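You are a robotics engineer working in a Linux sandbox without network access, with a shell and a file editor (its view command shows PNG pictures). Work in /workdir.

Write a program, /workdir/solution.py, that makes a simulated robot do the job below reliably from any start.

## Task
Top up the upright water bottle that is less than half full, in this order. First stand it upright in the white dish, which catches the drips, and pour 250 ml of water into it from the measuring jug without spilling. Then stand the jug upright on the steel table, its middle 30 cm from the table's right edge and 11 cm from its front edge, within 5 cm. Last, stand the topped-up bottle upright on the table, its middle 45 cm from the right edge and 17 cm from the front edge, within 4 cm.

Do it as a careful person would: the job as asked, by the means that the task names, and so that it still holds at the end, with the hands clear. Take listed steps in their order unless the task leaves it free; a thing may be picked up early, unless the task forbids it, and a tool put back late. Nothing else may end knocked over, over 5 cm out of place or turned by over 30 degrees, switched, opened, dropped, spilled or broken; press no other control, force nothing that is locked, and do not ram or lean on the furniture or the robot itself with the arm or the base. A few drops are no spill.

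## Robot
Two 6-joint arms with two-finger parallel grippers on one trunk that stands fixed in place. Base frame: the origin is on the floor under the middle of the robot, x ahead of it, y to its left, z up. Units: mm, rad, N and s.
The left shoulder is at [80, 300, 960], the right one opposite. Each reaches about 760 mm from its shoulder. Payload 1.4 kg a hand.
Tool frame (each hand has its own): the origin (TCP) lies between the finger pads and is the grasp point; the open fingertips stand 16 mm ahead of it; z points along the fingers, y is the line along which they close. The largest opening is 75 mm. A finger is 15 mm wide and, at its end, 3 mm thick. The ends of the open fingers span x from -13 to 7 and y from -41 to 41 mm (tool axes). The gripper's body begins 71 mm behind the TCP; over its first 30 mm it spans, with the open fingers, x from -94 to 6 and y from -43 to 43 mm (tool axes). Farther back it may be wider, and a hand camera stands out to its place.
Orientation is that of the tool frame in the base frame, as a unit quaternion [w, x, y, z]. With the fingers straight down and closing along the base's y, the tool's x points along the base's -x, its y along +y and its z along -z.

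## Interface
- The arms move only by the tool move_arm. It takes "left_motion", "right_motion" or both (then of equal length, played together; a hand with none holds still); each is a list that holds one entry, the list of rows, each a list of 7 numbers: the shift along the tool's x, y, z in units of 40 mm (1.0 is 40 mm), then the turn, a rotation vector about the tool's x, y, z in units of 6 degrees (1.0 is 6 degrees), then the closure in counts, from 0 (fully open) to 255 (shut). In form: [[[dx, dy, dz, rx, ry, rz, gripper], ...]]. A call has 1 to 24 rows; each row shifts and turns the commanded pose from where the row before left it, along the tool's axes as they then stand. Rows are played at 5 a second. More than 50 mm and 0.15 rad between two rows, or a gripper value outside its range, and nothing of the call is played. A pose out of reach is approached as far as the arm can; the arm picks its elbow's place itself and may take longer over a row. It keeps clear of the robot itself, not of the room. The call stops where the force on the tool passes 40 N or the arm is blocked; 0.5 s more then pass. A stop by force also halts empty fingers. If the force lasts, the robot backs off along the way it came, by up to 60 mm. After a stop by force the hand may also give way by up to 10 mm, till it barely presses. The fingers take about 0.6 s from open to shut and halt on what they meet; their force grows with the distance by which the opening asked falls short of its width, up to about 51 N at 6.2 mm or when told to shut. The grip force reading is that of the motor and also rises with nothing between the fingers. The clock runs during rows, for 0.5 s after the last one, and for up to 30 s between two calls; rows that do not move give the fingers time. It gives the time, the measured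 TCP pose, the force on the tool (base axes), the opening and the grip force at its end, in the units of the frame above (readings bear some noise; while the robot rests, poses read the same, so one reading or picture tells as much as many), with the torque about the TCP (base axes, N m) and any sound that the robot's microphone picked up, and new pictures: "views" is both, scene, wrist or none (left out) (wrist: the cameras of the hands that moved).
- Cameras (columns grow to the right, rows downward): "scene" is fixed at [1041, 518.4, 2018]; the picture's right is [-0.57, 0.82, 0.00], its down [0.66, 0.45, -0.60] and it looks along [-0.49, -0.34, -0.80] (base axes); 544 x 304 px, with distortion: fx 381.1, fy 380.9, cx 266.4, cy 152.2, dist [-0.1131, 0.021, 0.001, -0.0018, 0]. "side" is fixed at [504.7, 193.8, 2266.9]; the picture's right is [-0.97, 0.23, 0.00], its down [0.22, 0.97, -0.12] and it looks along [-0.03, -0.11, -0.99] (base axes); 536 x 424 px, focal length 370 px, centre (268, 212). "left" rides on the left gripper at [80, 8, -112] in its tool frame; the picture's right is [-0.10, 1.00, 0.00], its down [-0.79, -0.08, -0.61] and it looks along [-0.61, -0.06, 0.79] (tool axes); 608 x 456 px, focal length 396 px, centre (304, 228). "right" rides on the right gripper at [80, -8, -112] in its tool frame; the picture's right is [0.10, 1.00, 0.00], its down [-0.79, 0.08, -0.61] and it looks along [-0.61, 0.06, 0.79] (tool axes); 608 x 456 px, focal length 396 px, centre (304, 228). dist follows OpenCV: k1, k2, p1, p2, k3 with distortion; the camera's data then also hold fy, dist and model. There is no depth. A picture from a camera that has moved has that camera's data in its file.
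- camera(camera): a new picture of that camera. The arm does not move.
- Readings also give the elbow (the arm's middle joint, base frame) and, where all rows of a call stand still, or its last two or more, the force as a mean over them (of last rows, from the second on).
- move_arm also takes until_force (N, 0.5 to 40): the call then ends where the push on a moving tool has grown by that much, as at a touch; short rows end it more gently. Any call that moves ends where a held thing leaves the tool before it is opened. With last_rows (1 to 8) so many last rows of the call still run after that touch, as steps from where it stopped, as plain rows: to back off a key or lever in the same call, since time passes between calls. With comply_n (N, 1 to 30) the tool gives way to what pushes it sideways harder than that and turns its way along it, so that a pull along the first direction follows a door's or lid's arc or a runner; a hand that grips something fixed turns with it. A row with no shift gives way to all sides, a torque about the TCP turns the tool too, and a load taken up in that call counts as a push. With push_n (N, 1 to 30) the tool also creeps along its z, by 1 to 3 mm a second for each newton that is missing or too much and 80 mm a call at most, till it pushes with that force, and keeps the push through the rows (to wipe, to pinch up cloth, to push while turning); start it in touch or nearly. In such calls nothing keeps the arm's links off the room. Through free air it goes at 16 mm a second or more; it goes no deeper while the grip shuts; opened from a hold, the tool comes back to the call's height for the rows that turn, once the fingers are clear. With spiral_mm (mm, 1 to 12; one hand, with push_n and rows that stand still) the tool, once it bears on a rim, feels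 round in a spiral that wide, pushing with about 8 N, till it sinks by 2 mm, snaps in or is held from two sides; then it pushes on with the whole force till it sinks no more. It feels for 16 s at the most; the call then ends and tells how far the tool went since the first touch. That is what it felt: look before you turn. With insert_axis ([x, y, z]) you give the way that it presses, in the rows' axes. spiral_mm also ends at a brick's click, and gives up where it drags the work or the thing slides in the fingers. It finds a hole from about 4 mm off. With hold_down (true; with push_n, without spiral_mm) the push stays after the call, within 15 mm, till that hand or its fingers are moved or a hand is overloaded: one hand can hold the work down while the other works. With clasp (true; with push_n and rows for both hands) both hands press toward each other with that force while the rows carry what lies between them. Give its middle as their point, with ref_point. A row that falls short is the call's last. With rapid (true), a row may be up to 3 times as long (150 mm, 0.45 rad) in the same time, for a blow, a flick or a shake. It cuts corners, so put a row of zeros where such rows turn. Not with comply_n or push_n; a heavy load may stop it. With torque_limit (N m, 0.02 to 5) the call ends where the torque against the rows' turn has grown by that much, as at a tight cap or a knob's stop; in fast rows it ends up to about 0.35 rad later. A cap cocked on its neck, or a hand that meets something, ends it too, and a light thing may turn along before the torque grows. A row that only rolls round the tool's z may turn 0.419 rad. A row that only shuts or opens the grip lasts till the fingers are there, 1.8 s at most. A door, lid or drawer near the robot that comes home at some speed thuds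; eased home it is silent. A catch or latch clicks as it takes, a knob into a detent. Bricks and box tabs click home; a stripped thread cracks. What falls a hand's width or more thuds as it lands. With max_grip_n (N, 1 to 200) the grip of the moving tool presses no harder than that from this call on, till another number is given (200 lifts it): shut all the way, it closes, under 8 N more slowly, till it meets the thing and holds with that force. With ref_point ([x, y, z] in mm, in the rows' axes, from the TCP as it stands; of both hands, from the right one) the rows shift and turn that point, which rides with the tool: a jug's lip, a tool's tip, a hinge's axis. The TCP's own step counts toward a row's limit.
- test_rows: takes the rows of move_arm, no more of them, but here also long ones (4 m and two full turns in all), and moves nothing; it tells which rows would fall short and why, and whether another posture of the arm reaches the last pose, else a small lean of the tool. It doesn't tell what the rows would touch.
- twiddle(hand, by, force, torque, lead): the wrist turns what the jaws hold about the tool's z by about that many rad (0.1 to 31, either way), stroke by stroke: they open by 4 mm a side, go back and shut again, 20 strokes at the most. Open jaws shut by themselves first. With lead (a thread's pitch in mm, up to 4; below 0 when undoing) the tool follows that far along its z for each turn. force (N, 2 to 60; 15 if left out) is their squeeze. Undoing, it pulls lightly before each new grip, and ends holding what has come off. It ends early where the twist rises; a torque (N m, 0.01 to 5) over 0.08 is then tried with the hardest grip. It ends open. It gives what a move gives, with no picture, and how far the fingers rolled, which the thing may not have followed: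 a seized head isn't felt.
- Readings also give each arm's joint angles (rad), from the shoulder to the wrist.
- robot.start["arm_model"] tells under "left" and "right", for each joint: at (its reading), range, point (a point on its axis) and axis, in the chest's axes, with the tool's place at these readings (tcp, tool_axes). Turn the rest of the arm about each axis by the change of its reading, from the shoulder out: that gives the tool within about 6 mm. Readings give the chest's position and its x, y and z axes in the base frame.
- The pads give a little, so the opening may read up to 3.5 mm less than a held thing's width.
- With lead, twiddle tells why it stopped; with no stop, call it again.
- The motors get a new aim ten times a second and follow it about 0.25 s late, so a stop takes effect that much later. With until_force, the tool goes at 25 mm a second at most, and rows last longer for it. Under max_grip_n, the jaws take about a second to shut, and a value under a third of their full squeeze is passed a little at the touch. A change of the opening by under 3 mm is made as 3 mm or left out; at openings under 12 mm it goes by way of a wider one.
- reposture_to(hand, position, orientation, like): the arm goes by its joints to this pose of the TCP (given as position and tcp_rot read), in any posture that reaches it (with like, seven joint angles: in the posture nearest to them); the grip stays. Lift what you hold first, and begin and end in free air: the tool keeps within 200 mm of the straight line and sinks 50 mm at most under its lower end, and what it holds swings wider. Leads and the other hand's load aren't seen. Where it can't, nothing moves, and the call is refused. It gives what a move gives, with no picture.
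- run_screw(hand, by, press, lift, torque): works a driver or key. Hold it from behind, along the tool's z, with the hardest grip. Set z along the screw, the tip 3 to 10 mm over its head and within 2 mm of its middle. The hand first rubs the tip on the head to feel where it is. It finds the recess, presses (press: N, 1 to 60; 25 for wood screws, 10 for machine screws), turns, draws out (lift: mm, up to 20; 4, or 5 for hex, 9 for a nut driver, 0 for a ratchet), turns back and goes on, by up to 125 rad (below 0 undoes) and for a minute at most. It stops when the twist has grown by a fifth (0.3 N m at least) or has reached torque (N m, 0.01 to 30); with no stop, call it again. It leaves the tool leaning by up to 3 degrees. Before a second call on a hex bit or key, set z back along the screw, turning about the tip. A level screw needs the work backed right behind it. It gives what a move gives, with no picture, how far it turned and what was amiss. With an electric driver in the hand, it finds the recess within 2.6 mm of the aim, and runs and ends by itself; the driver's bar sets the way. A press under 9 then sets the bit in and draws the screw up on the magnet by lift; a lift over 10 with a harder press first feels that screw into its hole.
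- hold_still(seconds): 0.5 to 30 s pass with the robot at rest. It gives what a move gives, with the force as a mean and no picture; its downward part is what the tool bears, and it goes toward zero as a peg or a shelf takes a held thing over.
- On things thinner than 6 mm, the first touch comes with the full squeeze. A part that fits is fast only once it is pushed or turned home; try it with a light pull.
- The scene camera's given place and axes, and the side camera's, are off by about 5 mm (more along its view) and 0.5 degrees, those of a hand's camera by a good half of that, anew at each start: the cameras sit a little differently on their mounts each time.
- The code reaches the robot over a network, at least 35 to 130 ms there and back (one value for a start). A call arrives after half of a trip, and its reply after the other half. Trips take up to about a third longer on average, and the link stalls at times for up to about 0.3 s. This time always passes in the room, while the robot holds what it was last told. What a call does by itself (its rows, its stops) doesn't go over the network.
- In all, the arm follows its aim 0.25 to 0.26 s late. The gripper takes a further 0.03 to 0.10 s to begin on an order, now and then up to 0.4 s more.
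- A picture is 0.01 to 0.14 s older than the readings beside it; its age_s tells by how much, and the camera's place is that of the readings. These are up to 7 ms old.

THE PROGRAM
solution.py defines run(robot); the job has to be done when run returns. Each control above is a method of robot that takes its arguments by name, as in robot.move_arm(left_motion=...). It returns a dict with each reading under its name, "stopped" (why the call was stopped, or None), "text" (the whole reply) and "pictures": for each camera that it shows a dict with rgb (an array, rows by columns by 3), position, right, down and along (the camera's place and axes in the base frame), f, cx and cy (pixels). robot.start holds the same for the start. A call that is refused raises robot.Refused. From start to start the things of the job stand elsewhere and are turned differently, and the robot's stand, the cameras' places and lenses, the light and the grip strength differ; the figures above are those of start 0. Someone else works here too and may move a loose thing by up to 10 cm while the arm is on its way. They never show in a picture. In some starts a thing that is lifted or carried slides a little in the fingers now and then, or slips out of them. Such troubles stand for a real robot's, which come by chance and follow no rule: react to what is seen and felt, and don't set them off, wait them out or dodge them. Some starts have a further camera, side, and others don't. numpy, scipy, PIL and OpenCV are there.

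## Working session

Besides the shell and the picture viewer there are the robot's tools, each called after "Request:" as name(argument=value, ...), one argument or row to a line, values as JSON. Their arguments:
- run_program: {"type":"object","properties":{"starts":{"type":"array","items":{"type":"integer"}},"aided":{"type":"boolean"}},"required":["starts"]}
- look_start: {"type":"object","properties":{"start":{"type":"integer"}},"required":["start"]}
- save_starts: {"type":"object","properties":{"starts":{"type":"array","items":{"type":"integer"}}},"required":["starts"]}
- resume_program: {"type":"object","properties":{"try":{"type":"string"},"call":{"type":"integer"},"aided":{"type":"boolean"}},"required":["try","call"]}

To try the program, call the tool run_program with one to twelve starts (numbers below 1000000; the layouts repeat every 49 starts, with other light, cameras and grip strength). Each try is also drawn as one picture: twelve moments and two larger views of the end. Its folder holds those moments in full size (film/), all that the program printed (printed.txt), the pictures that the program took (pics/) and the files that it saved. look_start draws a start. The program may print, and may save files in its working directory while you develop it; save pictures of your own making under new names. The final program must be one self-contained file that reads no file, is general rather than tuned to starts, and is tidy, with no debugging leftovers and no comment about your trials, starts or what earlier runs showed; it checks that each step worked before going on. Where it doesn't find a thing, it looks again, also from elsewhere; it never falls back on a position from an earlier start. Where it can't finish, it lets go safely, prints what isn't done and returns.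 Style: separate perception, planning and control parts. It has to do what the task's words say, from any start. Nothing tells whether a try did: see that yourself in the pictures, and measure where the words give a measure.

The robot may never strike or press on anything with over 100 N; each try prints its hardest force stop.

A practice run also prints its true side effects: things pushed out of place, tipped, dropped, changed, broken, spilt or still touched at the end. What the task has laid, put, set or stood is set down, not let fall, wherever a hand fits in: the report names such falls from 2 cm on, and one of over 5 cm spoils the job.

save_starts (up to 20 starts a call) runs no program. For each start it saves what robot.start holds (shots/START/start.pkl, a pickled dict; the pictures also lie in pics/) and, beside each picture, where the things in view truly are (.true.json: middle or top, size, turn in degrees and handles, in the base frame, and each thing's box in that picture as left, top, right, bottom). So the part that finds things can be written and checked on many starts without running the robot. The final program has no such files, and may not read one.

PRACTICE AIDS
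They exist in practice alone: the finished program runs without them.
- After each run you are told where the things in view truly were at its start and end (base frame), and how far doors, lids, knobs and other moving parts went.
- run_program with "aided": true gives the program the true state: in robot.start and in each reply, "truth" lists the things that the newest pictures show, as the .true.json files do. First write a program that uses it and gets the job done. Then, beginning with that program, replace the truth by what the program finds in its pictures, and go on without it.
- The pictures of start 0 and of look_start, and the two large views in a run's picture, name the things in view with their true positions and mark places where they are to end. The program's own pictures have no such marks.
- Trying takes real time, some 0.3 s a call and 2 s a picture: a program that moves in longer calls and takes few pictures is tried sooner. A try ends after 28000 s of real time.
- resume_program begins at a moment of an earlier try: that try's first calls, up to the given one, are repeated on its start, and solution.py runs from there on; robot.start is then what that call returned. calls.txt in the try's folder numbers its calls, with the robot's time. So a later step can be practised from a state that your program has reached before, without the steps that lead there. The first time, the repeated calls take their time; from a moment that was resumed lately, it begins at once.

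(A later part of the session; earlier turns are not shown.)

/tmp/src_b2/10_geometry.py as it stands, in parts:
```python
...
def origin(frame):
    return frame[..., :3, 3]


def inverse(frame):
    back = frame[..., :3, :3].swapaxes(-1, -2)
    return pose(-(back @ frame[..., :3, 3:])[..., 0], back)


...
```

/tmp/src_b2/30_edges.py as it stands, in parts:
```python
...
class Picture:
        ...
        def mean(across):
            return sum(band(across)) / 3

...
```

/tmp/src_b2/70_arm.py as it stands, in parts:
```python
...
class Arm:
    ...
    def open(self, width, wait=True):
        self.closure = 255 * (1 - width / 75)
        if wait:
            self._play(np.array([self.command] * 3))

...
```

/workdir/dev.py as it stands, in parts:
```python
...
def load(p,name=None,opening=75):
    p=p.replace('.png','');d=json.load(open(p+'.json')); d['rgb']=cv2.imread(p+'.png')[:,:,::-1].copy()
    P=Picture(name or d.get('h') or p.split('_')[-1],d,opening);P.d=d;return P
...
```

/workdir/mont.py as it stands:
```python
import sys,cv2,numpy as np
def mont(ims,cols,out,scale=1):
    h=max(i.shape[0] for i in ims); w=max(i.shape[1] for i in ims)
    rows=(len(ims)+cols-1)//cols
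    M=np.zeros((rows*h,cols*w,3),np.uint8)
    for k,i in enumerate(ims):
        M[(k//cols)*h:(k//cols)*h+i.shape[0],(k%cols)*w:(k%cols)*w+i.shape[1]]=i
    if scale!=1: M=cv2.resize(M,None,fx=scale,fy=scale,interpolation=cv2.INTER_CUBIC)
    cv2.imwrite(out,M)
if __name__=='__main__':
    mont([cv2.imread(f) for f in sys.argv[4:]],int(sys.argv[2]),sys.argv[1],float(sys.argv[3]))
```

```bash
cd /workdir; cat src/70_arm* src/80_skills*
```

```text
# ======================================================================================
# Control: the motion of one soft arm
# ======================================================================================

Pace = namedtuple("Pace", "shift turn")  # for each row
BRISK, STEADY, GENTLE = Pace(42, 0.13), Pace(18, 0.07), Pace(9, 0.04)
LADEN, STRIDING = Pace(24, 0.07), Pace(90, 0.3)  # for each reposture


class Arm:
    """Leads a limb through wanted postures. Its command runs ahead of them by the sag under the
    load and by a trim that makes up for friction."""
    LARGEST_LEAD = 38.0  # move_arm takes a command far ahead of the tool for a blocked arm

    def __init__(self, robot, world, limb):
        self.robot, self.world, self.limb = robot, world, limb
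        self.goal = self.command = limb.posture
        self.trim = np.zeros(6)
        self.closure = 0.0
        self.adrift = False  # after a stop, the robot's own command is not known

    def follow(self, postures, pace, weight=None):
        """Goes through the postures, while the borne weight changes evenly to the given one."""
        limb, chain = self.limb, self.limb.chain
        weights = np.linspace(limb.weight, limb.weight if weight is None else weight, len(postures) + 1)[1:]
        if weights[-1] < limb.weight:
            trims = self.trim * (weights / limb.weight)[:, None]
        else:
            trims = np.tile(self.trim, (len(postures), 1))
        commands = postures + weights[:, None] * chain.sag(postures, limb.centre) + trims
        commands = np.r_[[self.command], np.clip(commands, chain.low, chain.high - 0.01)]
        leads = norm(origin(chain.forward(commands[1:])[0]) - origin(chain.forward(postures)[0]))
        by_rows = max(leads.max(), self.world.other(limb).lead) < self.LARGEST_LEAD
        if self.adrift:
            self.adrift = False
            self._reposture(self.command)
        self.goal, self.trim, limb.weight, limb.lead = postures[-1], trims[-1], weights[-1], leads[-1]
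        if by_rows:
            self._play(self._spaced(commands, pace, ease=True))
        else:
            for command in self._spaced(commands, LADEN if limb.weight else STRIDING, ease=False)[1:]:
                self._reposture(command)

    def move(self, tools, pace, weight=None):
        """Takes the tool on straight lines through these true poses."""
        corners = np.r_[[self.limb.tool(self.goal)], np.reshape(tools, (-1, 4, 4))]
        count = int(norm(np.diff(origin(corners), axis=0)).max() / 20) + 2
        before, self.limb.weight = self.limb.weight, self.limb.weight if weight is None else weight
        postures, misses = self.limb.solve(line_between(corners[:-1], corners[1:], count).reshape(-1, 4, 4))
        self.limb.weight = before
        if misses.max() > 8 or self.limb.chain.margin(postures).min() < -0.2:
            raise Setback(f"the {self.limb.hand} hand can't get there")
        self.follow(postures, pace, weight)

    def travel(self, postures):
        self.trim = np.zeros(6)
        self.follow(postures, BRISK)

    def miss(self, point=(0, 0, 0)):
        """How far a point of the tool lies off its wanted place."""
        return apply(self.limb.tool(), point) - apply(self.limb.tool(self.goal), point)

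    def take_up(self, share):
        """Adds a share of the joints' lag to the trim."""
        self.trim = np.clip(self.trim + share * (self.goal - self.limb.posture), -0.12, 0.12)

    def settle(self, tolerance, point=(0, 0, 0), rounds=3):
        for _ in range(rounds):
            if norm(self.miss(point)) < tolerance:
                return
            self.take_up(0.7)
            self.follow(self.goal[None], STEADY)

    def open(self, width, wait=True):
        self.closure = 255 * (1 - width / 75)
        if wait:
            self._play(np.array([self.command] * 3))

    def shut(self, force):
        self.closure = 255.0
        self._play(np.array([self.command] * 6), max_grip_n=force)

    def _spaced(self, commands, pace, ease):
        """The way through the commands, cut into steps that keep the pace."""
        def at(places):
            return np.stack([np.interp(places, np.arange(len(commands)), joint) for joint in commands.T], 1)

        places = np.linspace(0, len(commands) - 1, 40 + 4 * len(commands))
        tools = self.limb.chain.forward(at(places))[0]
        steps = step_between(tools[:-1], tools[1:])
        effort = np.r_[0, np.cumsum(np.maximum(norm(steps[:, :3]) / pace.shift, norm(steps[:, 3:]) / pace.turn) + 1e-9)]
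        count = int(np.ceil(effort[-1]))
        sizes = np.r_[0.5, np.ones(count - 1), 0.5] if ease and effort[-1] > 0.5 else np.ones(count)
        return at(np.interp(np.r_[0, np.cumsum(sizes)] * effort[-1] / sizes.sum(), effort, places))

    def _play(self, commands, **options):
        tools = self.limb.chain.forward(commands)[0]
        rows = step_between(tools[:-1], tools[1:]) / np.repeat([40, rad(6)], 3)
        rows = np.c_[rows, np.full(len(rows), self.closure)].tolist()
        for first in range(0, len(rows), 24):
            motion = {self.limb.hand + "_motion": [rows[first:first + 24]]}
            self._done(self.robot.move_arm(**motion, **options), commands[min(first + 24, len(rows))])

    def _reposture(self, command):
        tool = self.limb.chain.forward(command)[0]
        self._done(self.robot.reposture_to(
            hand=self.limb.hand, position=origin(tool).tolist(), like=np.insert(command, 2, 0).tolist(),
            orientation=np.roll(Rotation.from_matrix(tool[:3, :3]).as_quat(), 1).tolist()), command)

    def _done(self, reply, command):
        self.world.read(reply)
        self.command = command
        if reply["stopped"]:
            self.goal = self.command = self.limb.posture
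            self.trim, self.limb.lead, self.adrift = np.zeros(6), 0.0, True
            raise Setback(f"the {self.limb.hand} arm stopped: {reply['stopped']}")


# ======================================================================================
# Control: looking, taking, carrying and putting down
# ======================================================================================

class Hands:
    """The two arms at work: one handles a thing while the other one's camera watches."""
    LEAST_SQUEEZE = 8.0

    def __init__(self, robot, world):
        self.world = world
        self.lookout, self.scout, self.handler = Lookout(robot, world), Scout(world), Handler(world)
        self.arms = {limb: Arm(robot, world, limb) for limb in world.limbs.values()}
        self.grips = {}  # of the limbs whose fingers are at a thing
        self.sources = {}  # the poses from which the things in the air were lifted

    # ----- empty hands

    def rise(self):
        """Brings both hands up from beside the table's front edge."""
        for limb, arm in self.arms.items():
            tool = limb.chain.forward(limb.posture)[0]
            raised = pose(origin(tool) + (-20, 0, 200), rotation((0, -0.6, 0)) @ tool[:3, :3])
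            arm.travel(limb.chain.solve(line_between(tool, raised, 6))[0])

    def go(self, limb, posture, opening=75.0):
        if norm(posture - limb.posture) < 0.02:
            return
        route = self.scout.route(Room(self.world, limb), limb.posture, posture, opening)
        if route is None:
            raise Setback(f"there is no free way for the {limb.hand} hand")
        self.arms[limb].open(opening, wait=False)
        self.arms[limb].travel(route)

    def view(self, limb, sights, liking=from_above, shunned=()):
        self.go(limb, self.scout.view(Room(self.world, limb), sights, liking, shunned))

    def watch(self, limb, tools, places, sights=None, liking=from_above, shunned=()):
        """Takes the other hand to a view of the places, (thing, pose) pairs, and out of the way of
        this limb, whose tool is to pass these poses."""
        watcher = self.world.other(limb)
        room = Room(self.world, watcher, places=places, postures=np.r_[[limb.posture], limb.solve(np.array(tools))[0]])
        sights = sights or [apply(frame, thing.shape.skin) for thing, frame in places]
        self.go(watcher, self.scout.view(room, sights, liking, shunned))

    def seek(self, thing):
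        """Makes sure of a thing's pose, looking from up to four places."""
        near = min(self.world.limbs.values(), key=lambda limb: apart(limb.shoulder, thing.spot))
        shunned = [] if thing.first_eye is None else [thing.first_eye]
        for limb in (near, self.world.other(near)) * 2:
            self.view(limb, [apply(thing.pose, thing.shape.skin)], shunned=shunned)
            self.lookout.look(limb, self.world.loose)
            if thing.sure:
                return
            shunned.append(origin(limb.camera()))
        thing.found = False
        raise Setback(f"the {thing.name} is not to be seen")

    # ----- taking and letting go

    def take(self, limb, thing, grip, later=(), near=()):
        """Grips a thing and tells where it stood. It is to pass the later poses; the near things are
        kept in view as well."""
        arm, planned = self.arms[limb], thing.pose
        self.watch(limb, [planned @ grip.stand_off] + [frame @ grip.seat for frame in (planned, *later)],
                   [(thing, frame) for frame in (planned, *later)] + [(other, other.pose) for other in near])
        self.go(limb, limb.solve(thing.pose @ grip.stand_off)[0], grip.opening)
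        self._make_sure(limb, thing, planned)
        self.grips[limb] = grip
        arm.take_up(0.7)
        arm.open(grip.opening, wait=False)
        arm.move(thing.pose @ np.array([grip.stand_off, grip.frame]), STEADY)
        self._make_sure(limb, thing, planned)
        arm.take_up(0.7)
        arm.move(thing.pose @ grip.frame, GENTLE)
        arm.settle(3)
        arm.shut(grip.force)
        if not self.holds(limb):
            thing.sure = False
            raise Setback(f"the fingers missed the {thing.name}")
        stood = thing.spot
        self.world.attach(thing, limb, grip.seat)
        limb.centre = apply(thing.frame, Handler.CENTRES[thing.name])
        return stood

    def _make_sure(self, limb, thing, planned):
        """Checks by both cameras that a thing still stands where the grip was planned for."""
        watched = self.lookout.look(self.world.other(limb), [thing])
        step = step_between(planned, thing.pose)
        if not thing.sure or norm(step[:3]) > 25 or not thing.shape.ROUND and abs(step[5]) > rad(15):
            raise Setback(f"the {thing.name} has been moved")
        if not self.lookout.glance(limb, thing) and not watched:
            thing.sure = False
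            raise Setback(f"the {thing.name} is not where it was")

    def holds(self, limb):
        narrowest, widest = self.grips[limb].widths
        return narrowest <= limb.opening <= widest and limb.squeeze > self.LEAST_SQUEEZE

    def let_go(self, limb):
        """Takes the load off the arm, opens the fingers and draws them back."""
        arm, grip, thing = self.arms[limb], self.grips[limb], self.world.held_by(limb)
        if limb.weight:
            arm.follow(arm.goal[None], STEADY, 0.0)
        if thing:
            self.world.stand(thing, thing.spot, yaw_of(thing.pose), 8)
            self.sources.pop(thing, None)
        arm.open(grip.opening)
        del self.grips[limb]
        arm.move(limb.tool(arm.goal) @ inverse(grip.frame) @ grip.stand_off, STEADY)

    # ----- held things

    def lift(self, thing, weight, over=None):
        """Takes up a thing's weight, of which a guess is given, and raises it; over a spot, if one is given."""
        arm, frame = self.arms[thing.holder], standing(thing.spot, yaw_of(thing.pose))
        self.sources[thing] = frame = shifted(frame, 0 if over is None else (over - thing.spot) * (1, 1, 0))
        arm.follow(arm.goal[None], STEADY, weight)
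        self.lead(thing, shifted(frame, np.outer((10, LIFT[thing.name]), UP)))
        arm.settle(10, origin(thing.frame), rounds=2)
        self.world.loosen(thing, thing.slide(1))
        self.check(thing)

    def check(self, thing, *near):
        """Makes sure of the hold, and looks how the thing sits in the fingers. Tells which things were seen."""
        if not self.holds(thing.holder):
            raise Setback(f"the {thing.name} has slipped out")
        return self.lookout.look(self.world.other(thing.holder), [*near, thing])

    def confirm(self, thing, frame, *near):
        """Like check, but looks from other places till the thing, which is to go to this pose, and the
        near ones are all seen."""
        limb, shunned, missed = thing.holder, [], {thing, *near}
        for count in range(4):
            if count:
                shunned.append(origin(self.world.other(limb).camera()))
                places = [(thing, frame)] + [(each, each.pose) for each in (thing, *near)]
                self.watch(limb, [frame @ inverse(thing.frame), frame @ self.grips[limb].stand_off], places,
                           shunned=shunned)
            missed -= {each for each in self.check(thing, *near) if each.sure}
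            if not missed:
                return
        for each in near:
            each.sure = False
        raise Setback(f"the {missed.pop().name} is not to be seen")

    def lead(self, thing, frames, pace=STEADY, weight=None):
        """Takes a held thing on straight lines through these poses."""
        self.arms[thing.holder].move(frames @ inverse(thing.frame), pace, weight)

    def carry(self, thing, frame):
        limb = thing.holder
        self.lead(thing, self.handler.carry_route(thing, limb.tool(self.arms[limb].goal) @ thing.frame, frame))
        self.arms[limb].settle(5, origin(thing.frame), rounds=2)

    def hover(self, thing, place, *near):
        """Brings a held thing upright above the pose that place() gives by the newest pictures."""
        for _ in range(4):
            self.carry(thing, shifted(place(), UP * LIFT[thing.name]))
            self.confirm(thing, place(), *near)
            if apart(thing.spot, origin(place())) < 8 and tilt_of(thing.pose) < rad(3.5):
                return
        raise Setback(f"the {thing.name} can't be brought over its place")

    def put(self, thing, frame):
        """Sets a held thing down from above and lets go of it, unless it comes to rest too high."""
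        limb, arm, weight = thing.holder, self.arms[thing.holder], thing.holder.weight
        if norm(thing.spot - origin(frame)) > 18:
            self.lead(thing, shifted(frame, UP * 10))
        self.lead(thing, frame, GENTLE)
        arm.follow(arm.goal[None], STEADY, 0.0)
        if thing.spot[2] - origin(frame)[2] > 20 and self.holds(limb):
            self.lead(thing, shifted(frame, UP * LIFT[thing.name]), weight=weight)
            raise Setback(f"something is under the {thing.name}")
        self.let_go(limb)

    def free(self, limb):
        """Puts what the limb has lifted back where it was, and clears the hand."""
        arm, thing = self.arms[limb], self.world.held_by(limb)
        if thing in self.sources and limb.weight and self.holds(limb):
            frame = self.sources[thing]
            if apart(thing.spot, origin(frame)) > 10:
                raised = shifted(frame, UP * LIFT[thing.name])
                self.lead(thing, shifted(thing.pose, UP * max(origin(raised)[2] - thing.spot[2], 0)))
                self.carry(thing, raised)
            self.put(thing, frame)
        elif limb in self.grips:
            arm.follow(limb.posture[None], STEADY, 0.0)
            self.let_go(limb)
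```

```bash
cd /workdir; cat src/50_world*; cat rec.py devlog.py
```

```text
# ======================================================================================
# Perception: one estimate of the things' poses and of the errors of both arms
# ======================================================================================

TABLE_HEIGHT = 890.0


def variances(shift, turn):
    """The covariance of a pose from its standard deviations in mm and degrees."""
    return np.diag(np.r_[np.broadcast_to(shift, 3), rad(np.broadcast_to(turn, 3))] ** 2)


class Limb:
    """One arm: its readings, its load, and the errors of its base, joints, play and camera mount."""
    BASE, JOINTS, PLAY, MOUNT = (slice(k, k + 6) for k in range(0, 24, 6))
    PLAY_SPREAD = variances(2, 0.4)
    SPREAD = block_diag(variances(5, 0.5), np.diag(rad([0.8, 1, 1, 2.6, 2.3, 2.7]) ** 2), PLAY_SPREAD,
                        variances(2.5, 0.4))
    WRIST_DROOP, UNREAD_SAG = rad(1.5), 0.1
    FINGER_BALLS = np.array([(0, 2, 7, 9), (-6, 5, -14, 16), (-20, 4, -46, 28)])  # x, y, z, radius
    HAND_BALLS = np.array([(-44, 0, -100, 58), (83, 0, -121, 30), (35, 0, -120, 30), (-43, 0, -165, 45)])

    def __init__(self, hand, start, block):
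        self.hand, self.block = hand, block
        chest = pose(start["chest position"], nearest_rotation(np.transpose(start["chest axes"])))
        self.chain = Chain(start["arm_model"][hand], chest)
        self.shoulder = self.chain.points[0]
        self.error = np.zeros(24)
        self.error[self.JOINTS][3] = self.WRIST_DROOP
        self.weight, self.centre = 0.0, np.zeros(3)
        self.lead = 0.0  # of the command, to bear the weight
        self.read(start)
        self.lens = Picture(hand, start["pictures"][hand])
        self.mount = inverse(self.chain.forward(self.posture)[0]) @ self.lens.frame

    def read(self, reply):
        self.posture = np.array(reply[self.hand + "_joint angles"])[Chain.JOINTS]
        self.opening, self.squeeze = reply[self.hand + "_gripper_width"], reply[self.hand + "_finger_force"]

    def _part(self, which):
        return nudged(np.eye(4), self.error[which])

    def _base(self):
        return pose(self.shoulder) @ self._part(self.BASE) @ pose(-self.shoulder)

    def _offsets(self, posture):
        sag = self.weight * self.chain.sag(posture, self.centre) if self.weight else 0
        return self.error[self.JOINTS] - self.UNREAD_SAG * sag

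    def _forward(self, posture):
        posture = self.posture if posture is None else posture
        tool, points, axes = self.chain.forward(posture + self._offsets(posture))
        return self._base() @ tool @ self._part(self.PLAY), points, axes

    def tool(self, posture=None):
        """Where the tool truly is at a read posture, by default the present one."""
        return self._forward(posture)[0]

    def camera(self, posture=None):
        return self.tool(posture) @ self.mount @ self._part(self.MOUNT)

    def solve(self, tools):
        """The postures that have to be read for these true tool poses, and their misses."""
        postures, misses = self.chain.solve(inverse(self._base()) @ tools @ inverse(self._part(self.PLAY)))
        return postures - self._offsets(postures), misses

    def balls(self, posture=None, opening=None):
        """Balls that enclose the hand and the arm."""
        tool, points, _ = self._forward(posture)
        finger = self.FINGER_BALLS + (0, (self.opening if opening is None else opening) / 2, 0, 0)
        hand = np.r_[finger, finger * (1, -1, 1, 1), self.HAND_BALLS]
        elbow, wrist = points[..., 2, :], points[..., 3, :]
        arm = [wrist + (elbow - wrist) * share for share in (0, 0.33, 0.67, 1)]
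        return Balls(np.concatenate([apply(tool, hand[:, :3]), np.stack(arm, -2)], -2), np.r_[hand[:, 3], [48] * 4])

    def effects(self, on_camera):
        """How each error moves the tool, or the camera, along the room's axes."""
        tool, points, axes = self._forward(None)
        return np.c_[adjoint(pose(self.shoulder)), np.c_[np.cross(points, axes), axes].T, adjoint(tool),
                     adjoint(self.camera()) * on_camera]


class Thing:
    """A thing's frame is given in the room, or in the tool of the limb that holds it."""

    def __init__(self, name, shape, block):
        self.name, self.shape, self.block = name, shape, block
        self.frame, self.holder = np.eye(4), None
        self.found = self.sure = False
        self.first_eye = None  # from where it was found, till a look from elsewhere confirms it

    @property
    def pose(self):
        return self.holder.tool() @ self.frame if self.holder else self.frame

    @property
    def spot(self):
        return origin(self.pose)

    def sighted(self, eye, anew):
        if anew and not self.holder:
            self.found, self.sure, self.first_eye = True, False, eye
        elif self.shape is not BARE_JUG and (self.first_eye is None or norm(eye - self.first_eye) > 80):
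            self.sure, self.first_eye = True, None

    def slide(self, size):
        """The covariance of a held thing's slide, which turns it about the fingers."""
        lever = adjoint(inverse(self.frame))
        return size ** 2 * lever @ variances((2.5, 0.5, 2.5), (0.6, 2.2, 2)) @ lever.T


class World:
    """An extended Kalman filter over the errors of the limbs and the poses of the things."""

    def __init__(self, start):
        self.limbs = {hand: Limb(hand, start, slice(24 * k, 24 * k + 24)) for k, hand in enumerate(HANDS)}
        shapes = {"table": TABLE, "dish": DISH, "bottle": BOTTLE, "jug": BARE_JUG}
        self.table, self.dish, self.bottle, self.jug = (
            Thing(name, shapes[name], slice(48 + 6 * k, 54 + 6 * k)) for k, name in enumerate(shapes))
        self.loose = [self.dish, self.bottle, self.jug]
        self.spread = block_diag(Limb.SPREAD, Limb.SPREAD, np.eye(24))
        self.clock = start["clock"]
        self.place(self.table, pose((475, -530, TABLE_HEIGHT)), variances((80, 80, 0.2), (0.02, 0.02, 0.1)))
        self.table.found = False

    def other(self, limb):
        return next(other for other in self.limbs.values() if other is not limb)

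    def held_by(self, limb):
        return next((thing for thing in self.loose if thing.holder is limb), None)

    def read(self, reply):
        """Takes new readings. As an arm moves, its play changes and its load may shift."""
        self.clock = reply["clock"]
        for limb in self.limbs.values():
            before = limb.posture
            limb.read(reply)
            kept = np.exp(-norm(limb.posture - before) / 0.7)
            play = np.arange(len(self.spread))[limb.block][Limb.PLAY]
            limb.error[Limb.PLAY] *= kept
            self.spread[play] *= kept
            self.spread[:, play] *= kept
            self.spread[np.ix_(play, play)] += (1 - kept ** 2) * Limb.PLAY_SPREAD
            if self.held_by(limb):
                self.loosen(self.held_by(limb), (1 - kept) * self.held_by(limb).slide(0.7))

    def loosen(self, thing, spread):
        self.spread[thing.block, thing.block] += spread

    def place(self, thing, frame, spread, holder=None):
        """Sets a thing's pose anew, with no ties to the other estimates."""
        thing.frame, thing.holder, thing.found, thing.sure = frame, holder, True, holder is not None
        self.spread[thing.block], self.spread[:, thing.block] = 0, 0
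        self.loosen(thing, spread)

    def stand(self, thing, spot, yaw, deviation):
        """Notes that a thing stands near this spot: on the table, or the bottle in the dish."""
        height = TABLE_HEIGHT + (DISH.FLOOR[2] if thing is self.bottle and self.over_dish(spot) else 0)
        self.place(thing, standing((spot[0], spot[1], height), yaw), variances(
            (deviation, deviation, 0.7), (0.3, 0.3, 0.5 if thing.shape.ROUND else min(deviation, 15))))

    def turn(self, thing, yaw, deviation):
        """Notes how a standing thing is turned."""
        change = standing((0, 0, 0), yaw - yaw_of(thing.frame))
        thing.frame = thing.frame @ change
        self.spread[thing.block] = adjoint(change).T @ self.spread[thing.block]
        self.spread[:, thing.block] = self.spread[:, thing.block] @ adjoint(change)
        self.loosen(thing, variances(0, (0, 0, deviation)))

    def attach(self, thing, limb, seat):
        """Notes that the fingers have shut on a thing, and have turned and centred it as at the seat,
        which is a pose of the tool in the thing's frame."""
        tool = limb.tool()
        turn = bearing(tool[:3, 1]) - bearing((thing.pose @ seat)[:3, 1])
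        frame = inverse(tool) @ standing(origin(tool), turn) @ shifted(thing.pose, -origin(tool))
        self.place(thing, shifted(frame, apply(frame, origin(seat)) * (0, -1, 0)), variances(0.5, 0.5), limb)
        self.loosen(thing, thing.slide(1))

    def over_dish(self, spot):
        return self.dish.found and apart(spot, self.dish.spot) < DISH.SLACK + 12

    def expectation(self, limb, thing):
        """The thing's pose in the limb's camera, and how each error changes it."""
        effects = np.zeros((6, len(self.spread)))
        effects[:, limb.block] -= limb.effects(on_camera=True)
        if thing.holder:
            effects[:, thing.holder.block] += thing.holder.effects(on_camera=False)
        effects = adjoint(inverse(thing.pose)) @ effects
        effects[:, thing.block] = np.eye(6)
        return inverse(limb.camera()) @ thing.pose, effects

    def forecast(self, limb, thing):
        """The thing's pose in the limb's camera, with its covariance."""
        frame, effects = self.expectation(limb, thing)
        return frame, effects @ self.spread @ effects.T + self._fit_spread(thing, frame)

    def _fit_spread(self, thing, frame, share=1.0):
        """The errors that all of a fit's points have in common; the distance is told by the size."""
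        if thing is self.table:
            return variances(0.7, 0.15)
        spread = variances(0.5, (0.5, 0.5, 0.8 if thing.holder else 2.0))
        sight = origin(inverse(frame)) * 0.006 / max(share, 0.4) ** 2
        spread[:3, :3] += np.outer(sight, sight)
        return spread

    def absorb(self, limb, thing, fit):
        total = np.zeros(len(self.spread))
        for _ in range(3):
            frame, effects = self.expectation(limb, thing)
            spread = effects @ self.spread @ effects.T + self._fit_spread(thing, frame, fit.share)
            gain = self.spread @ effects.T @ np.linalg.inv(np.eye(6) + fit.information @ spread)
            change = gain @ (fit.pull + fit.information @ (step_between(frame, fit.frame) + effects @ total)) - total
            total += change
            for each in self.limbs.values():
                each.error += change[each.block]
            for each in [self.table, *self.loose]:
                each.frame = nudged(each.frame, change[each.block])
        self.spread -= gain @ fit.information @ effects @ self.spread
        self.spread = (self.spread + self.spread.T) / 2


from dev import *
def record(d):
    f=open(f'{d}/rec.pkl','rb');R=dict(start=pickle.load(f),calls={},est={},dir=d)
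    while True:
        try:e=pickle.load(f)
        except EOFError:break
        if e[0]=='call':R['calls'][e[1]]=e[2:]
        if e[0]=='est':R['est'][e[1]]=dict(e[3],hand=e[2])
    fs=[f for f in sorted(glob.glob(f'{d}/pics/*.png'),key=lambda f:int(os.path.basename(f).split('_')[0])) if not os.path.basename(f).startswith('000')]
    R['files']=dict(zip([n for n,c in R['calls'].items() if c[0]=='camera'],fs))
    return R
def opening(R,n,h):
    for k in range(n,0,-1):
        r=R['calls'][k][2]
        if h+'_gripper_width' in r:return r[h+'_gripper_width']
    return 75
def pic(R,n,scale=1.):
    h=R['calls'][n][1]['camera'];d=dict(R['calls'][n][2]['pictures'][h]);d['rgb']=cv2.imread(R['files'][n])[:,:,::-1].copy()
    return Picture(h,d,opening(R,n,h),scale)
def truth(R,n):
    return {t['name']:t for t in R['calls'][n][2].get('truth') or []}
def overlay(R,n,s=1,crop=None,marks=True,r=3):
    P=pic(R,n);E=R['est'][n];C=inverse(E['cam']);uvs=[]
    for name,sh in (('bottle',BOTTLE),('dish',DISH),('jug',BARE_JUG if E['bare'] else JUG)):
        if name in E['poses'] and marks:
            F=C@E['poses'][name];p=apply(F,sh.contours(origin(inverse(F)))[0]);uvs.append(P.pixels(p[p[:,2]>30])[::2])
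        else:uvs.append([])
    if 'bottle' in E['poses'] and E['level'] and marks:uvs.append(P.pixels(Gauge()._arcs(C@E['poses']['bottle'])[int(E['level']-12)][[0,1,2,-3,-2,-1]]))
    return draw(P,uvs,s,crop,f"{R['dir'][-7:]} {n} {E['hand'][0]} {E['where'].split('<')[1] if '<' in E['where'] else ''} lv{E['level']}",r)
if __name__=='__main__':
    a=sys.argv[1:];d=glob.glob(f'runs/{a[0]}')[0];R=record(d);ns=[]
    for x in a[2:]:
        if '-' in x:
            lo,hi,*st=map(int,x.split('-'));ns+=[n for n in R['est'] if lo<=n<=hi][::st[0] if st else 1]
        elif x.isdigit():ns.append(int(x))
    cols=int(a[1]);mont([overlay(R,n,marks='raw' not in a) for n in ns],cols,'v/a.png',min(1,1824/608/cols))

# ---- dev logging
import pickle as _pk,time as _tm,traceback as _tb,sys as _sys
np.set_printoptions(precision=1,suppress=True,linewidth=200)
def _true(ths):
    T={}
    for t in ths or []:
        n=t['name']
        if n=='measuring jug':T['jug']=(np.array(t['centre'])+14.7*heading(rad(t['yaw']+180)),t['yaw']+180,t.get('tilt'))
        if n=='part-filled water bottle':T['bottle']=(np.array(t['centre']),0,t.get('tilt'))
        if n=='dish':T['dish']=(np.array(t.get('top',t.get('centre'))),t.get('yaw',0),t.get('tilt'))
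    return T
class Recorder:
    def __init__(s,robot):
        s.robot,s.start,s.Refused,s.n,s.t0=robot,robot.start,robot.Refused,0,_tm.time();s.f=open('rec.pkl','wb');s.log=open('log.txt','w');s.job=None;s.truth={};s.pending=None
        _pk.dump(robot.start,s.f)
    def say(s,*a):
        print(f'{s.n:3d} {s.job.world.clock if s.job else 0:6.1f} {_tm.time()-s.t0:5.0f}s',*a,file=s.log,flush=True)
    def flush(s):
        if s.pending is None or not s.job:return
        w=s.job.world;hand,n,where=s.pending;s.pending=None;g=s.job.gauge
        _pk.dump(('est',n,hand,dict(cam=w.limbs[hand].camera(),poses={t.name:t.pose for t in [w.table,*w.loose] if t.found},bare=w.jug.shape is BARE_JUG,level=g.level,where=where,clock=w.clock)),s.f);s.f.flush()
        out=[]
        for t in w.loose:
            if t.found:
                c=apply(t.pose,(0,0,{'jug':72,'bottle':117,'dish':4}[t.name]));e=''
                if t.name in s.truth:
                    p,y,tl=s.truth[t.name];e=f' err{(c-p).round()}'+(f' dyaw{np.degrees(wrap(yaw_of(t.pose)-rad(y))):.0f}' if t.name=='jug' else '')+(f' tilt{np.degrees(tilt_of(t.pose)):.0f}/{tl}' if t.holder else '')
                out.append(f"{t.name}{'' if t.sure else '?'}{'*' if t.holder else ''}{t.spot.round()}{e}")
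        s.say('  pic',hand[0],where,' '.join(out),f'lv{g.level}')
    def __getattr__(s,name):
        def call(**kw):
            s.flush();s.n+=1
            try:r=getattr(s.robot,name)(**kw)
            except s.Refused as e:
                s.n-=1;_pk.dump(('refused',s.n,name,kw,str(e)),s.f);s.say('REFUSED',name,e);raise
            lean={k:({h:{a:b for a,b in d.items() if a!='rgb'} for h,d in v.items()} if k=='pictures' and v else v) for k,v in r.items()}
            _pk.dump(('call',s.n,name,kw,lean),s.f);s.f.flush()
            if name=='camera':
                s.truth=_true(r.get('truth'));s.pending=(kw['camera'],s.n,'<'.join(f.name for f in _tb.extract_stack()[-3:-7:-1]))
            elif s.job:
                h=kw.get('hand') or ('left' if 'left_motion' in kw else 'right');rows=len(kw[h+'_motion'][0]) if h+'_motion' in kw else 'rep'
                l=s.job.world.limbs[h];a=s.job.hands.arms[l];q=np.array(r[h+'_joint angles'])[Chain.JOINTS]
                miss=origin(l.chain.forward(q)[0])-origin(l.chain.forward(a.goal)[0])
                snd=[x for x in r.get('text','').split('\n') if 'sound' in x.lower() or 'hear' in x.lower()]
                s.say(' ',h[0],rows,'<'.join(f.name for f in _tb.extract_stack()[-4:-8:-1]),f"miss{miss.round()} dq{np.degrees(q-a.goal)} w{r[h+'_gripper_width']} g{r[h+'_finger_force']} F{np.round(r[h+'_force'])} W{l.weight:.1f} lead{l.lead:.0f}",r['stopped'] or '',*snd)
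            return r
        return call
def _trace(R,cls,names):
    for n in names.split():
        def g(self,*a,_f=getattr(cls,n),_n=n,**k):
            R.flush();R.say(_n.upper())
            try:return _f(self,*a,**k)
            except Exception as e:
                R.flush();R.say('RAISED',repr(e),'<'.join(f.name for f in _tb.extract_tb(e.__traceback__)[::-1]));raise
        g.__name__=n;setattr(cls,n,g)
def run(robot):
    Job.MOST_TRIES=3
    R=Recorder(robot);R.job=job=Job(R)
    _trace(R,Job,'find_table find_things stand_bottle_in_dish stand_bottle_on_table move_dish turn_jug take_jug pour stand_jug free_hands');_trace(R,Pour,'_stream _pause')
    def nxt(_f=job.next_step):return _f() if job.world.clock<430 else print('dev clock limit')
    job.next_step=nxt
    def absorb(limb,thing,fit,_f=job.world.absorb):
        R.say(f'     fit {thing.name} {fit.score:.2f} sh{fit.share:.2f} su{fit.surprise:.1f}');_f(limb,thing,fit)
    job.world.absorb=absorb
    def look(self,_f=Pour._look):
        m=_f(self);R.say(f'   POUR tilt {np.degrees(self.tilt):.1f}/{np.degrees(tilt_of(self.jug.pose)):.1f} dry {np.degrees(self.dry_tilt):.0f} water {self.water or 0:.0f} poured {self.gauge.poured:.0f} lip',standing((0,0,0),-self.azimuth)[:3,:3]@(apply(self.jug.pose,JUG.LIP)-apply(self.bottle.pose,BOTTLE.MOUTH)));return m
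    Pour._look=look
    try:
        job.run()
        if EXTRA:
            R.say('EXTRA');w=job.world;l=w.limbs['right']
            job.hands.view(l,[apply(w.jug.pose,JUG.skin)],lambda e:((e[:,2]-1090)/60)**2);job.lookout.look(l,[w.jug])
    except Exception:_tb.print_exc(limit=-4,file=_sys.stdout)
    finally:R.flush();R.say('END');print(f'clock {job.world.clock:.0f} real {_tm.time()-R.t0:.0f}')
EXTRA=True
```

```bash
cd /workdir; export OMP_NUM_THREADS=1 OPENBLAS_NUM_THREADS=1; cat > t48.py <<'E'
from dev import *
D=pickle.load(open('/tmp/t46.pkl','rb'));LEV=np.arange(12.,212.)
def steps(x,w=4,c=.12):return np.clip(cv2.filter2D(np.ascontiguousarray(x,np.float32),-1,np.r_[np.ones(w),0,-np.ones(w)][:,None]/w,borderType=cv2.BORDER_REPLICATE),-c,c).mean(1)/c
for d,e in D.items():
    print(d,'eye',origin(inverse(e['F'])).round(),'old',np.array(e['old']).astype(int).tolist())
    S=e['S'];rg=S@np.array([.5,.5,0]);gb=S@np.array([0,1.5,-1.5])
    for name,f in dict(raw=lambda k:steps(rg[k,0]),diff=lambda k:steps(rg[k,0]-rg[0,0]),both=lambda k:(steps(rg[k,0])+steps(rg[k,0]-rg[0,0]))/2,gb=lambda k:steps(gb[k,0]),
        all=lambda k:(steps(rg[k,0])+steps(rg[k,0]-rg[0,0])+steps(gb[k,0])+steps(gb[k,0]-gb[0,0]))/4).items():
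        lv=e['old'][0];out=[]
        for k in range(len(S)):
            v=f(k);w=(LEV>=lv-5)&(LEV<=lv+16)&(LEV<200);b=np.argmax(np.where(w,v,-9))
            rival=np.where(w&(np.abs(LEV-LEV[b])>5),v,-9).max()
            if v[b]>.2:lv=LEV[b]
            out.append(f'{lv:.0f}({v[b]*10:.0f},{rival*10:.0f})')
        print('  ',name,' '.join(out[:1]+out[-21:]))
E
timeout 200 python3 t48.py
```

```text
019_start28 eye [-261.  126.  323.] old [73, 73, 73, 73, 73, 73, 73, 73, 73, 73, 73, 73, 73, 73, 73, 73, 84, 88, 89, 94, 99, 106, 107, 112, 119, 126, 134, 140, 149, 153, 157, 173, 187, 203]
   raw 73(6,5) 73(8,6) 75(8,4) 71(6,6) 81(7,3) 86(8,1) 89(6,2) 93(4,1) 100(7,2) 106(8,1) 108(6,2) 111(8,1) 119(6,3) 126(8,3) 133(9,2) 140(8,1) 143(7,5) 153(7,4) 156(7,4) 163(6,3) 165(8,1) 165(8,0)
   diff 73(0,0) 72(2,1) 69(5,4) 69(5,3) 81(3,3) 87(8,1) 90(7,1) 92(6,1) 100(7,3) 106(8,2) 108(6,3) 111(8,1) 119(6,2) 126(7,1) 133(8,1) 140(8,1) 143(6,6) 154(7,3) 158(9,-0) 160(4,2) 166(6,2) 165(6,1)
   both 73(3,3) 81(3,3) 76(6,1) 71(4,4) 81(5,2) 86(8,0) 90(7,2) 92(5,1) 100(7,3) 106(8,1) 108(6,3) 111(8,1) 119(6,3) 126(8,2) 133(9,1) 140(8,1) 143(6,6) 153(7,3) 157(8,1) 162(4,3) 165(7,1) 165(7,1)
   gb 80(3,3) 80(5,0) 76(4,2) 72(4,4) 80(4,1) 86(4,1) 90(4,2) 93(3,1) 99(5,1) 106(6,0) 107(4,1) 112(6,0) 119(4,2) 127(5,1) 134(6,1) 140(6,1) 143(5,3) 153(6,3) 158(6,1) 163(6,1) 166(6,3) 166(6,3)
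   all 80(2,2) 80(3,-0) 76(4,0) 71(4,3) 81(4,2) 86(6,-0) 90(6,1) 93(4,1) 100(6,1) 106(7,1) 108(5,2) 112(7,1) 119(5,2) 126(6,2) 133(7,1) 140(7,1) 143(6,5) 153(6,3) 157(7,1) 164(4,2) 166(7,1) 166(7,1)
019_start35 eye [-267.   14.  299.] old [73, 73, 73, 73, 73, 73, 73, 73, 73, 73, 73, 73, 73, 73, 73, 73, 75, 83, 88, 92, 96, 102, 106, 110, 115, 123, 128, 136, 141, 149, 153, 160, 163, 168, 182, 191, 205]
   raw 72(7,5) 76(8,2) 84(8,2) 88(8,4) 92(8,2) 97(8,1) 101(8,1) 106(8,2) 108(7,3) 116(7,2) 124(9,2) 128(8,3) 138(9,4) 142(9,3) 150(7,5) 152(6,3) 161(8,2) 164(10,-1) 166(9,1) 166(7,5) 171(9,3) 171(9,-2)
   diff 73(0,0) 76(7,3) 84(7,-0) 88(7,2) 92(8,2) 97(9,2) 101(9,1) 106(8,3) 108(7,2) 115(7,1) 124(8,0) 128(8,3) 138(9,3) 142(9,3) 150(7,5) 152(7,4) 160(10,2) 163(9,-1) 166(6,1) 170(6,5) 172(8,1) 171(8,1)
   both 72(4,2) 76(7,1) 84(7,-0) 88(7,3) 92(8,1) 97(8,1) 101(8,1) 106(8,2) 108(7,2) 115(7,1) 124(8,1) 128(8,3) 138(9,3) 142(9,3) 150(7,5) 152(7,3) 161(9,2) 163(9,-0) 166(8,1) 170(7,5) 171(8,2) 171(9,-0)
   gb 78(5,2) 76(6,2) 83(6,1) 88(5,2) 92(6,1) 97(5,0) 102(6,0) 106(5,0) 109(5,0) 115(5,1) 123(5,1) 128(5,1) 136(5,1) 141(6,2) 150(5,4) 157(5,5) 160(8,1) 164(9,-0) 168(9,1) 171(9,5) 172(8,3) 172(9,-1)
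   all 79(2,2) 75(6,1) 84(6,-0) 88(6,2) 92(7,1) 97(7,1) 101(7,1) 106(7,1) 109(6,1) 115(6,1) 123(7,1) 128(6,2) 138(7,3) 141(8,3) 150(6,4) 151(6,4) 160(8,2) 164(9,-1) 167(8,-0) 171(8,5) 172(8,2) 172(8,-0)
019_start14 eye [-283.   97.  327.] old [74, 74, 74, 74, 74, 74, 74, 74, 74, 74, 74, 74, 74, 78, 74, 74, 82, 86, 93, 94, 98, 105, 107, 113, 119, 126, 132, 138, 145, 149, 156, 166, 170, 172, 175, 175, 176]
   raw 80(7,7) 83(9,4) 87(8,4) 92(8,4) 94(10,3) 96(8,1) 103(7,3) 107(8,1) 113(9,2) 118(8,3) 127(8,3) 130(6,3) 136(8,4) 143(9,1) 149(8,3) 155(8,5) 164(8,3) 166(9,3) 170(10,1) 175(7,5) 175(8,1) 175(8,2)
   diff 74(0,0) 83(7,-0) 88(8,2) 92(8,3) 94(10,4) 96(8,2) 103(7,2) 107(8,3) 113(9,1) 118(8,2) 127(7,2) 131(6,2) 137(7,2) 144(9,0) 149(8,3) 157(9,2) 165(5,4) 169(8,3) 170(9,3) 173(7,4) 175(8,5) 176(7,4)
   both 80(4,3) 83(8,1) 87(8,1) 92(8,3) 94(10,4) 96(8,2) 103(7,2) 107(8,2) 113(9,2) 118(8,2) 127(8,2) 131(6,3) 136(8,4) 144(8,-1) 149(8,2) 156(8,3) 165(7,3) 168(9,1) 170(9,1) 175(6,4) 175(8,3) 175(7,4)
   gb 80(4,2) 82(6,2) 86(5,1) 93(4,2) 94(5,1) 97(4,0) 103(4,1) 108(4,0) 113(5,0) 119(4,1) 126(5,1) 130(3,2) 137(5,2) 144(7,-0) 149(6,2) 156(5,4) 164(7,3) 167(7,2) 170(7,3) 181(3,3) 180(4,1) 180(4,1)
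   all 80(3,2) 83(6,2) 87(6,1) 92(6,3) 94(8,2) 97(6,1) 103(6,2) 108(6,2) 113(7,1) 118(6,2) 126(6,1) 130(4,2) 137(6,2) 144(8,-0) 149(7,2) 156(7,2) 165(5,3) 168(8,0) 170(8,1) 172(5,2) 175(5,2) 175(5,3)
019_start5 eye [-262.   42.  297.] old [74, 74, 74, 74, 74, 74, 74, 74, 74, 74, 74, 74, 74, 74, 74, 74, 77, 80, 87, 89, 95, 98, 102, 111, 115, 118, 125, 132, 139, 150, 152, 157, 162, 161, 170, 186, 190, 192]
   raw 73(7,5) 81(9,1) 86(7,4) 90(9,1) 95(6,3) 97(7,2) 102(8,1) 109(6,2) 115(8,2) 117(9,4) 125(7,5) 131(9,4) 138(9,2) 144(7,6) 151(8,4) 153(9,3) 164(6,4) 163(9,3) 170(8,7) 173(8,3) 175(8,2) 175(8,-0)
   diff 74(0,0) 80(7,5) 87(7,0) 90(9,1) 95(6,3) 98(8,3) 102(8,1) 109(7,3) 115(8,2) 117(8,2) 125(6,2) 132(8,-1) 138(9,-1) 150(7,4) 151(9,2) 153(9,6) 163(8,5) 163(9,2) 170(6,6) 171(5,1) 177(5,4) 176(5,3)
   both 73(4,2) 80(8,-1) 86(7,1) 90(9,-0) 95(6,3) 97(7,2) 102(8,1) 109(6,2) 115(8,1) 117(9,3) 125(7,3) 131(8,2) 138(9,1) 150(6,6) 151(9,3) 153(9,4) 163(7,4) 163(9,2) 170(7,6) 172(6,2) 174(6,2) 175(6,1)
   gb 79(4,3) 80(8,-0) 86(5,2) 90(7,-0) 95(5,1) 98(6,1) 102(6,1) 111(5,1) 115(6,0) 118(6,3) 134(6,5) 132(8,5) 138(8,1) 148(6,4) 152(8,3) 154(7,2) 164(8,3) 165(9,-0) 169(7,3) 172(6,2) 175(5,1) 175(4,-0)
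   all 73(3,2) 80(7,-1) 86(6,1) 90(8,-1) 95(6,2) 98(7,2) 102(7,1) 110(6,2) 115(7,1) 118(7,3) 125(6,3) 132(8,2) 139(8,1) 149(7,3) 151(9,3) 153(8,4) 163(8,4) 163(8,3) 170(6,5) 172(6,1) 175(6,0) 175(6,1)
019_start50 eye [-297.   35.  301.] old [73, 73, 73, 73, 73, 73, 73, 73, 73, 73, 73, 73, 73, 73, 73, 73, 83, 84, 88, 95, 101, 102, 107, 112, 120, 125, 133, 137, 143, 148, 160, 161, 166, 182, 195, 192]
   raw 79(7,6) 79(7,4) 80(7,4) 85(9,1) 87(7,2) 95(7,3) 101(7,2) 101(6,3) 107(8,2) 114(7,4) 120(6,3) 127(9,2) 131(7,4) 138(9,2) 144(10,4) 151(8,5) 158(9,3) 159(5,4) 166(9,0) 172(5,3) 171(9,1) 171(9,1)
   diff 73(0,0) 79(3,2) 82(5,3) 85(8,0) 88(7,2) 95(7,3) 101(7,2) 102(7,2) 106(8,1) 113(6,2) 120(6,1) 126(8,0) 132(6,3) 138(8,-0) 144(9,2) 151(7,3) 160(10,2) 162(8,3) 164(9,1) 173(5,5) 172(7,3) 172(7,3)
   both 79(3,3) 79(5,3) 81(6,3) 85(9,-1) 88(7,2) 95(7,3) 101(7,2) 101(6,3) 106(8,1) 113(6,2) 120(6,2) 127(8,1) 132(6,4) 138(9,1) 144(9,3) 151(7,4) 158(9,1) 162(6,3) 166(9,1) 172(5,3) 171(8,2) 171(8,2)
   gb 78(3,1) 78(4,2) 82(4,2) 84(5,1) 87(5,1) 95(5,1) 102(4,1) 101(4,1) 107(5,-0) 112(4,1) 119(4,1) 126(5,1) 132(4,2) 137(7,1) 143(5,4) 155(5,4) 156(6,4) 167(7,2) 166(9,2) 173(6,1) 172(8,-1) 172(8,-2)
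   all 79(2,2) 79(4,2) 82(5,2) 84(7,1) 88(6,1) 95(6,2) 102(6,2) 101(5,2) 107(6,1) 111(5,3) 120(5,1) 126(7,1) 132(5,3) 137(7,1) 144(7,2) 151(5,4) 158(8,1) 162(5,3) 166(7,1) 173(5,3) 172(7,1) 172(7,1)
019_start21 eye [-282.   42.  288.] old [73, 73, 73, 73, 73, 73, 73, 73, 73, 73, 73, 73, 73, 73, 73, 73, 73, 81, 83, 90, 93, 98, 101, 107, 111, 116, 124, 129, 132, 140, 143, 150, 157, 164, 167, 172, 175, 176, 176]
   raw 73(8,4) 82(9,1) 84(7,6) 92(8,5) 97(7,5) 100(8,1) 106(6,3) 110(7,3) 115(8,3) 122(6,5) 128(8,4) 131(9,3) 136(8,3) 146(9,5) 149(7,3) 157(8,8) 165(7,2) 168(9,4) 171(9,3) 175(10,3) 175(10,-2) 175(10,-2)
   diff 73(0,0) 84(8,5) 84(6,6) 93(8,1) 97(7,4) 100(8,1) 106(7,3) 110(7,3) 115(6,3) 122(6,4) 128(7,1) 132(8,0) 136(7,6) 143(7,2) 152(8,3) 147(7,6) 163(9,5) 168(9,2) 172(8,3) 175(8,3) 176(9,1) 176(9,-0)
   both 73(4,2) 83(8,1) 84(7,6) 92(8,3) 97(7,4) 100(8,1) 106(6,3) 110(7,3) 115(7,3) 122(6,5) 128(7,2) 131(8,2) 136(8,5) 146(8,5) 151(7,3) 147(7,7) 163(7,3) 168(9,2) 171(8,2) 175(9,3) 176(9,3) 176(9,-2)
   gb 79(4,4) 84(6,1) 92(4,4) 95(4,2) 99(4,2) 101(5,1) 109(4,2) 113(4,3) 117(5,4) 126(6,3) 131(7,3) 134(8,3) 142(9,6) 146(9,4) 153(9,3) 159(7,4) 166(9,1) 170(10,0) 173(10,2) 175(9,2) 176(8,2) 176(8,-1)
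   all 74(3,2) 84(7,1) 84(5,5) 93(6,2) 98(5,4) 101(7,0) 107(5,2) 112(5,3) 116(5,3) 125(6,2) 129(7,2) 133(8,1) 140(7,4) 146(8,4) 152(8,3) 158(6,6) 165(9,3) 169(9,2) 173(9,3) 175(9,2) 176(9,2) 176(9,-1)
019_start23 eye [-269.   -3.  291.] old [73, 73, 73, 73, 73, 73, 73, 73, 73, 73, 73, 73, 73, 73, 78, 77, 79, 83, 86, 93, 97, 105, 107, 111, 117, 123, 131, 137, 142, 150, 156, 160, 164, 169, 173, 174, 175]
   raw 72(8,3) 80(7,2) 81(8,4) 86(6,2) 93(9,3) 97(9,2) 104(7,2) 106(10,1) 111(9,2) 116(8,2) 124(8,4) 131(10,1) 136(10,4) 143(10,2) 150(9,7) 154(8,3) 159(10,1) 166(7,1) 169(8,0) 171(8,3) 174(7,5) 174(7,-1)
   diff 73(0,0) 80(4,1) 82(7,3) 87(6,1) 92(8,3) 97(8,2) 104(7,1) 106(9,0) 111(10,1) 116(8,1) 122(7,2) 131(9,1) 137(9,0) 142(9,2) 150(8,5) 154(9,4) 159(10,1) 163(7,2) 169(9,5) 170(7,2) 174(5,3) 174(5,2)
   both 72(4,1) 80(6,1) 82(8,2) 87(6,1) 93(8,3) 97(9,2) 104(7,1) 106(9,1) 111(10,1) 116(8,2) 124(8,3) 131(10,1) 137(9,2) 143(9,2) 150(9,6) 154(9,2) 159(10,1) 166(7,3) 169(8,2) 170(7,2) 174(6,3) 174(6,0)
   gb 78(4,3) 79(5,1) 81(5,2) 85(5,1) 93(6,2) 97(6,0) 104(5,-0) 107(6,-0) 111(6,0) 117(5,1) 123(6,2) 131(7,1) 136(8,5) 142(7,4) 150(8,5) 155(8,3) 160(10,1) 166(10,1) 168(9,1) 172(10,2) 175(9,2) 175(9,-0)
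   all 72(3,2) 80(4,1) 82(6,2) 86(6,1) 93(7,2) 97(8,1) 104(6,1) 106(8,0) 111(8,1) 116(7,1) 123(7,2) 131(8,1) 136(8,2) 142(8,2) 150(7,5) 154(8,2) 160(9,1) 166(8,3) 169(9,1) 171(8,2) 175(7,2) 175(7,-0)
017_start1 eye [-303.   62.  309.] old [73, 73, 73, 73, 73, 73, 73, 73, 73, 73, 75, 77, 83, 92, 98, 101, 105, 112, 120, 128, 134, 140, 146, 158, 163, 167, 172, 172]
   raw 71(6,5) 71(7,5) 72(6,5) 73(8,3) 75(9,3) 77(9,2) 82(9,2) 91(9,3) 98(9,2) 101(9,1) 105(8,4) 112(8,2) 119(8,2) 127(9,4) 133(9,3) 140(10,3) 147(9,5) 155(10,3) 162(8,2) 166(8,4) 171(8,4) 171(10,3)
   diff 73(0,0) 73(1,0) 73(1,0) 74(5,2) 75(6,2) 77(8,1) 83(9,1) 91(9,2) 98(8,4) 101(9,0) 105(8,3) 112(8,2) 119(8,1) 127(8,3) 133(9,3) 141(10,1) 147(8,3) 157(9,1) 161(8,2) 166(8,4) 172(6,5) 171(9,4)
   both 71(3,3) 72(3,2) 72(3,2) 74(6,3) 75(8,2) 77(9,2) 83(9,0) 91(9,2) 98(9,3) 101(9,1) 105(8,4) 112(8,2) 119(8,1) 127(9,3) 133(9,3) 140(10,2) 147(8,4) 156(9,2) 162(8,2) 166(8,4) 171(7,4) 171(9,4)
   gb 76(4,2) 72(3,3) 72(3,3) 74(5,2) 76(6,2) 77(7,1) 82(7,1) 91(7,2) 98(7,1) 101(6,0) 104(4,2) 112(5,1) 120(5,0) 128(7,1) 134(6,1) 140(7,0) 146(6,4) 155(6,3) 163(4,2) 166(6,4) 170(6,4) 172(8,0)
   all 72(2,2) 72(3,2) 72(2,2) 74(5,2) 75(6,1) 77(7,1) 82(8,1) 91(8,2) 98(8,2) 101(8,0) 105(6,3) 112(7,2) 120(7,1) 128(7,1) 134(8,1) 140(8,1) 146(7,2) 156(7,2) 161(7,1) 166(6,3) 171(6,3) 172(8,2)
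```

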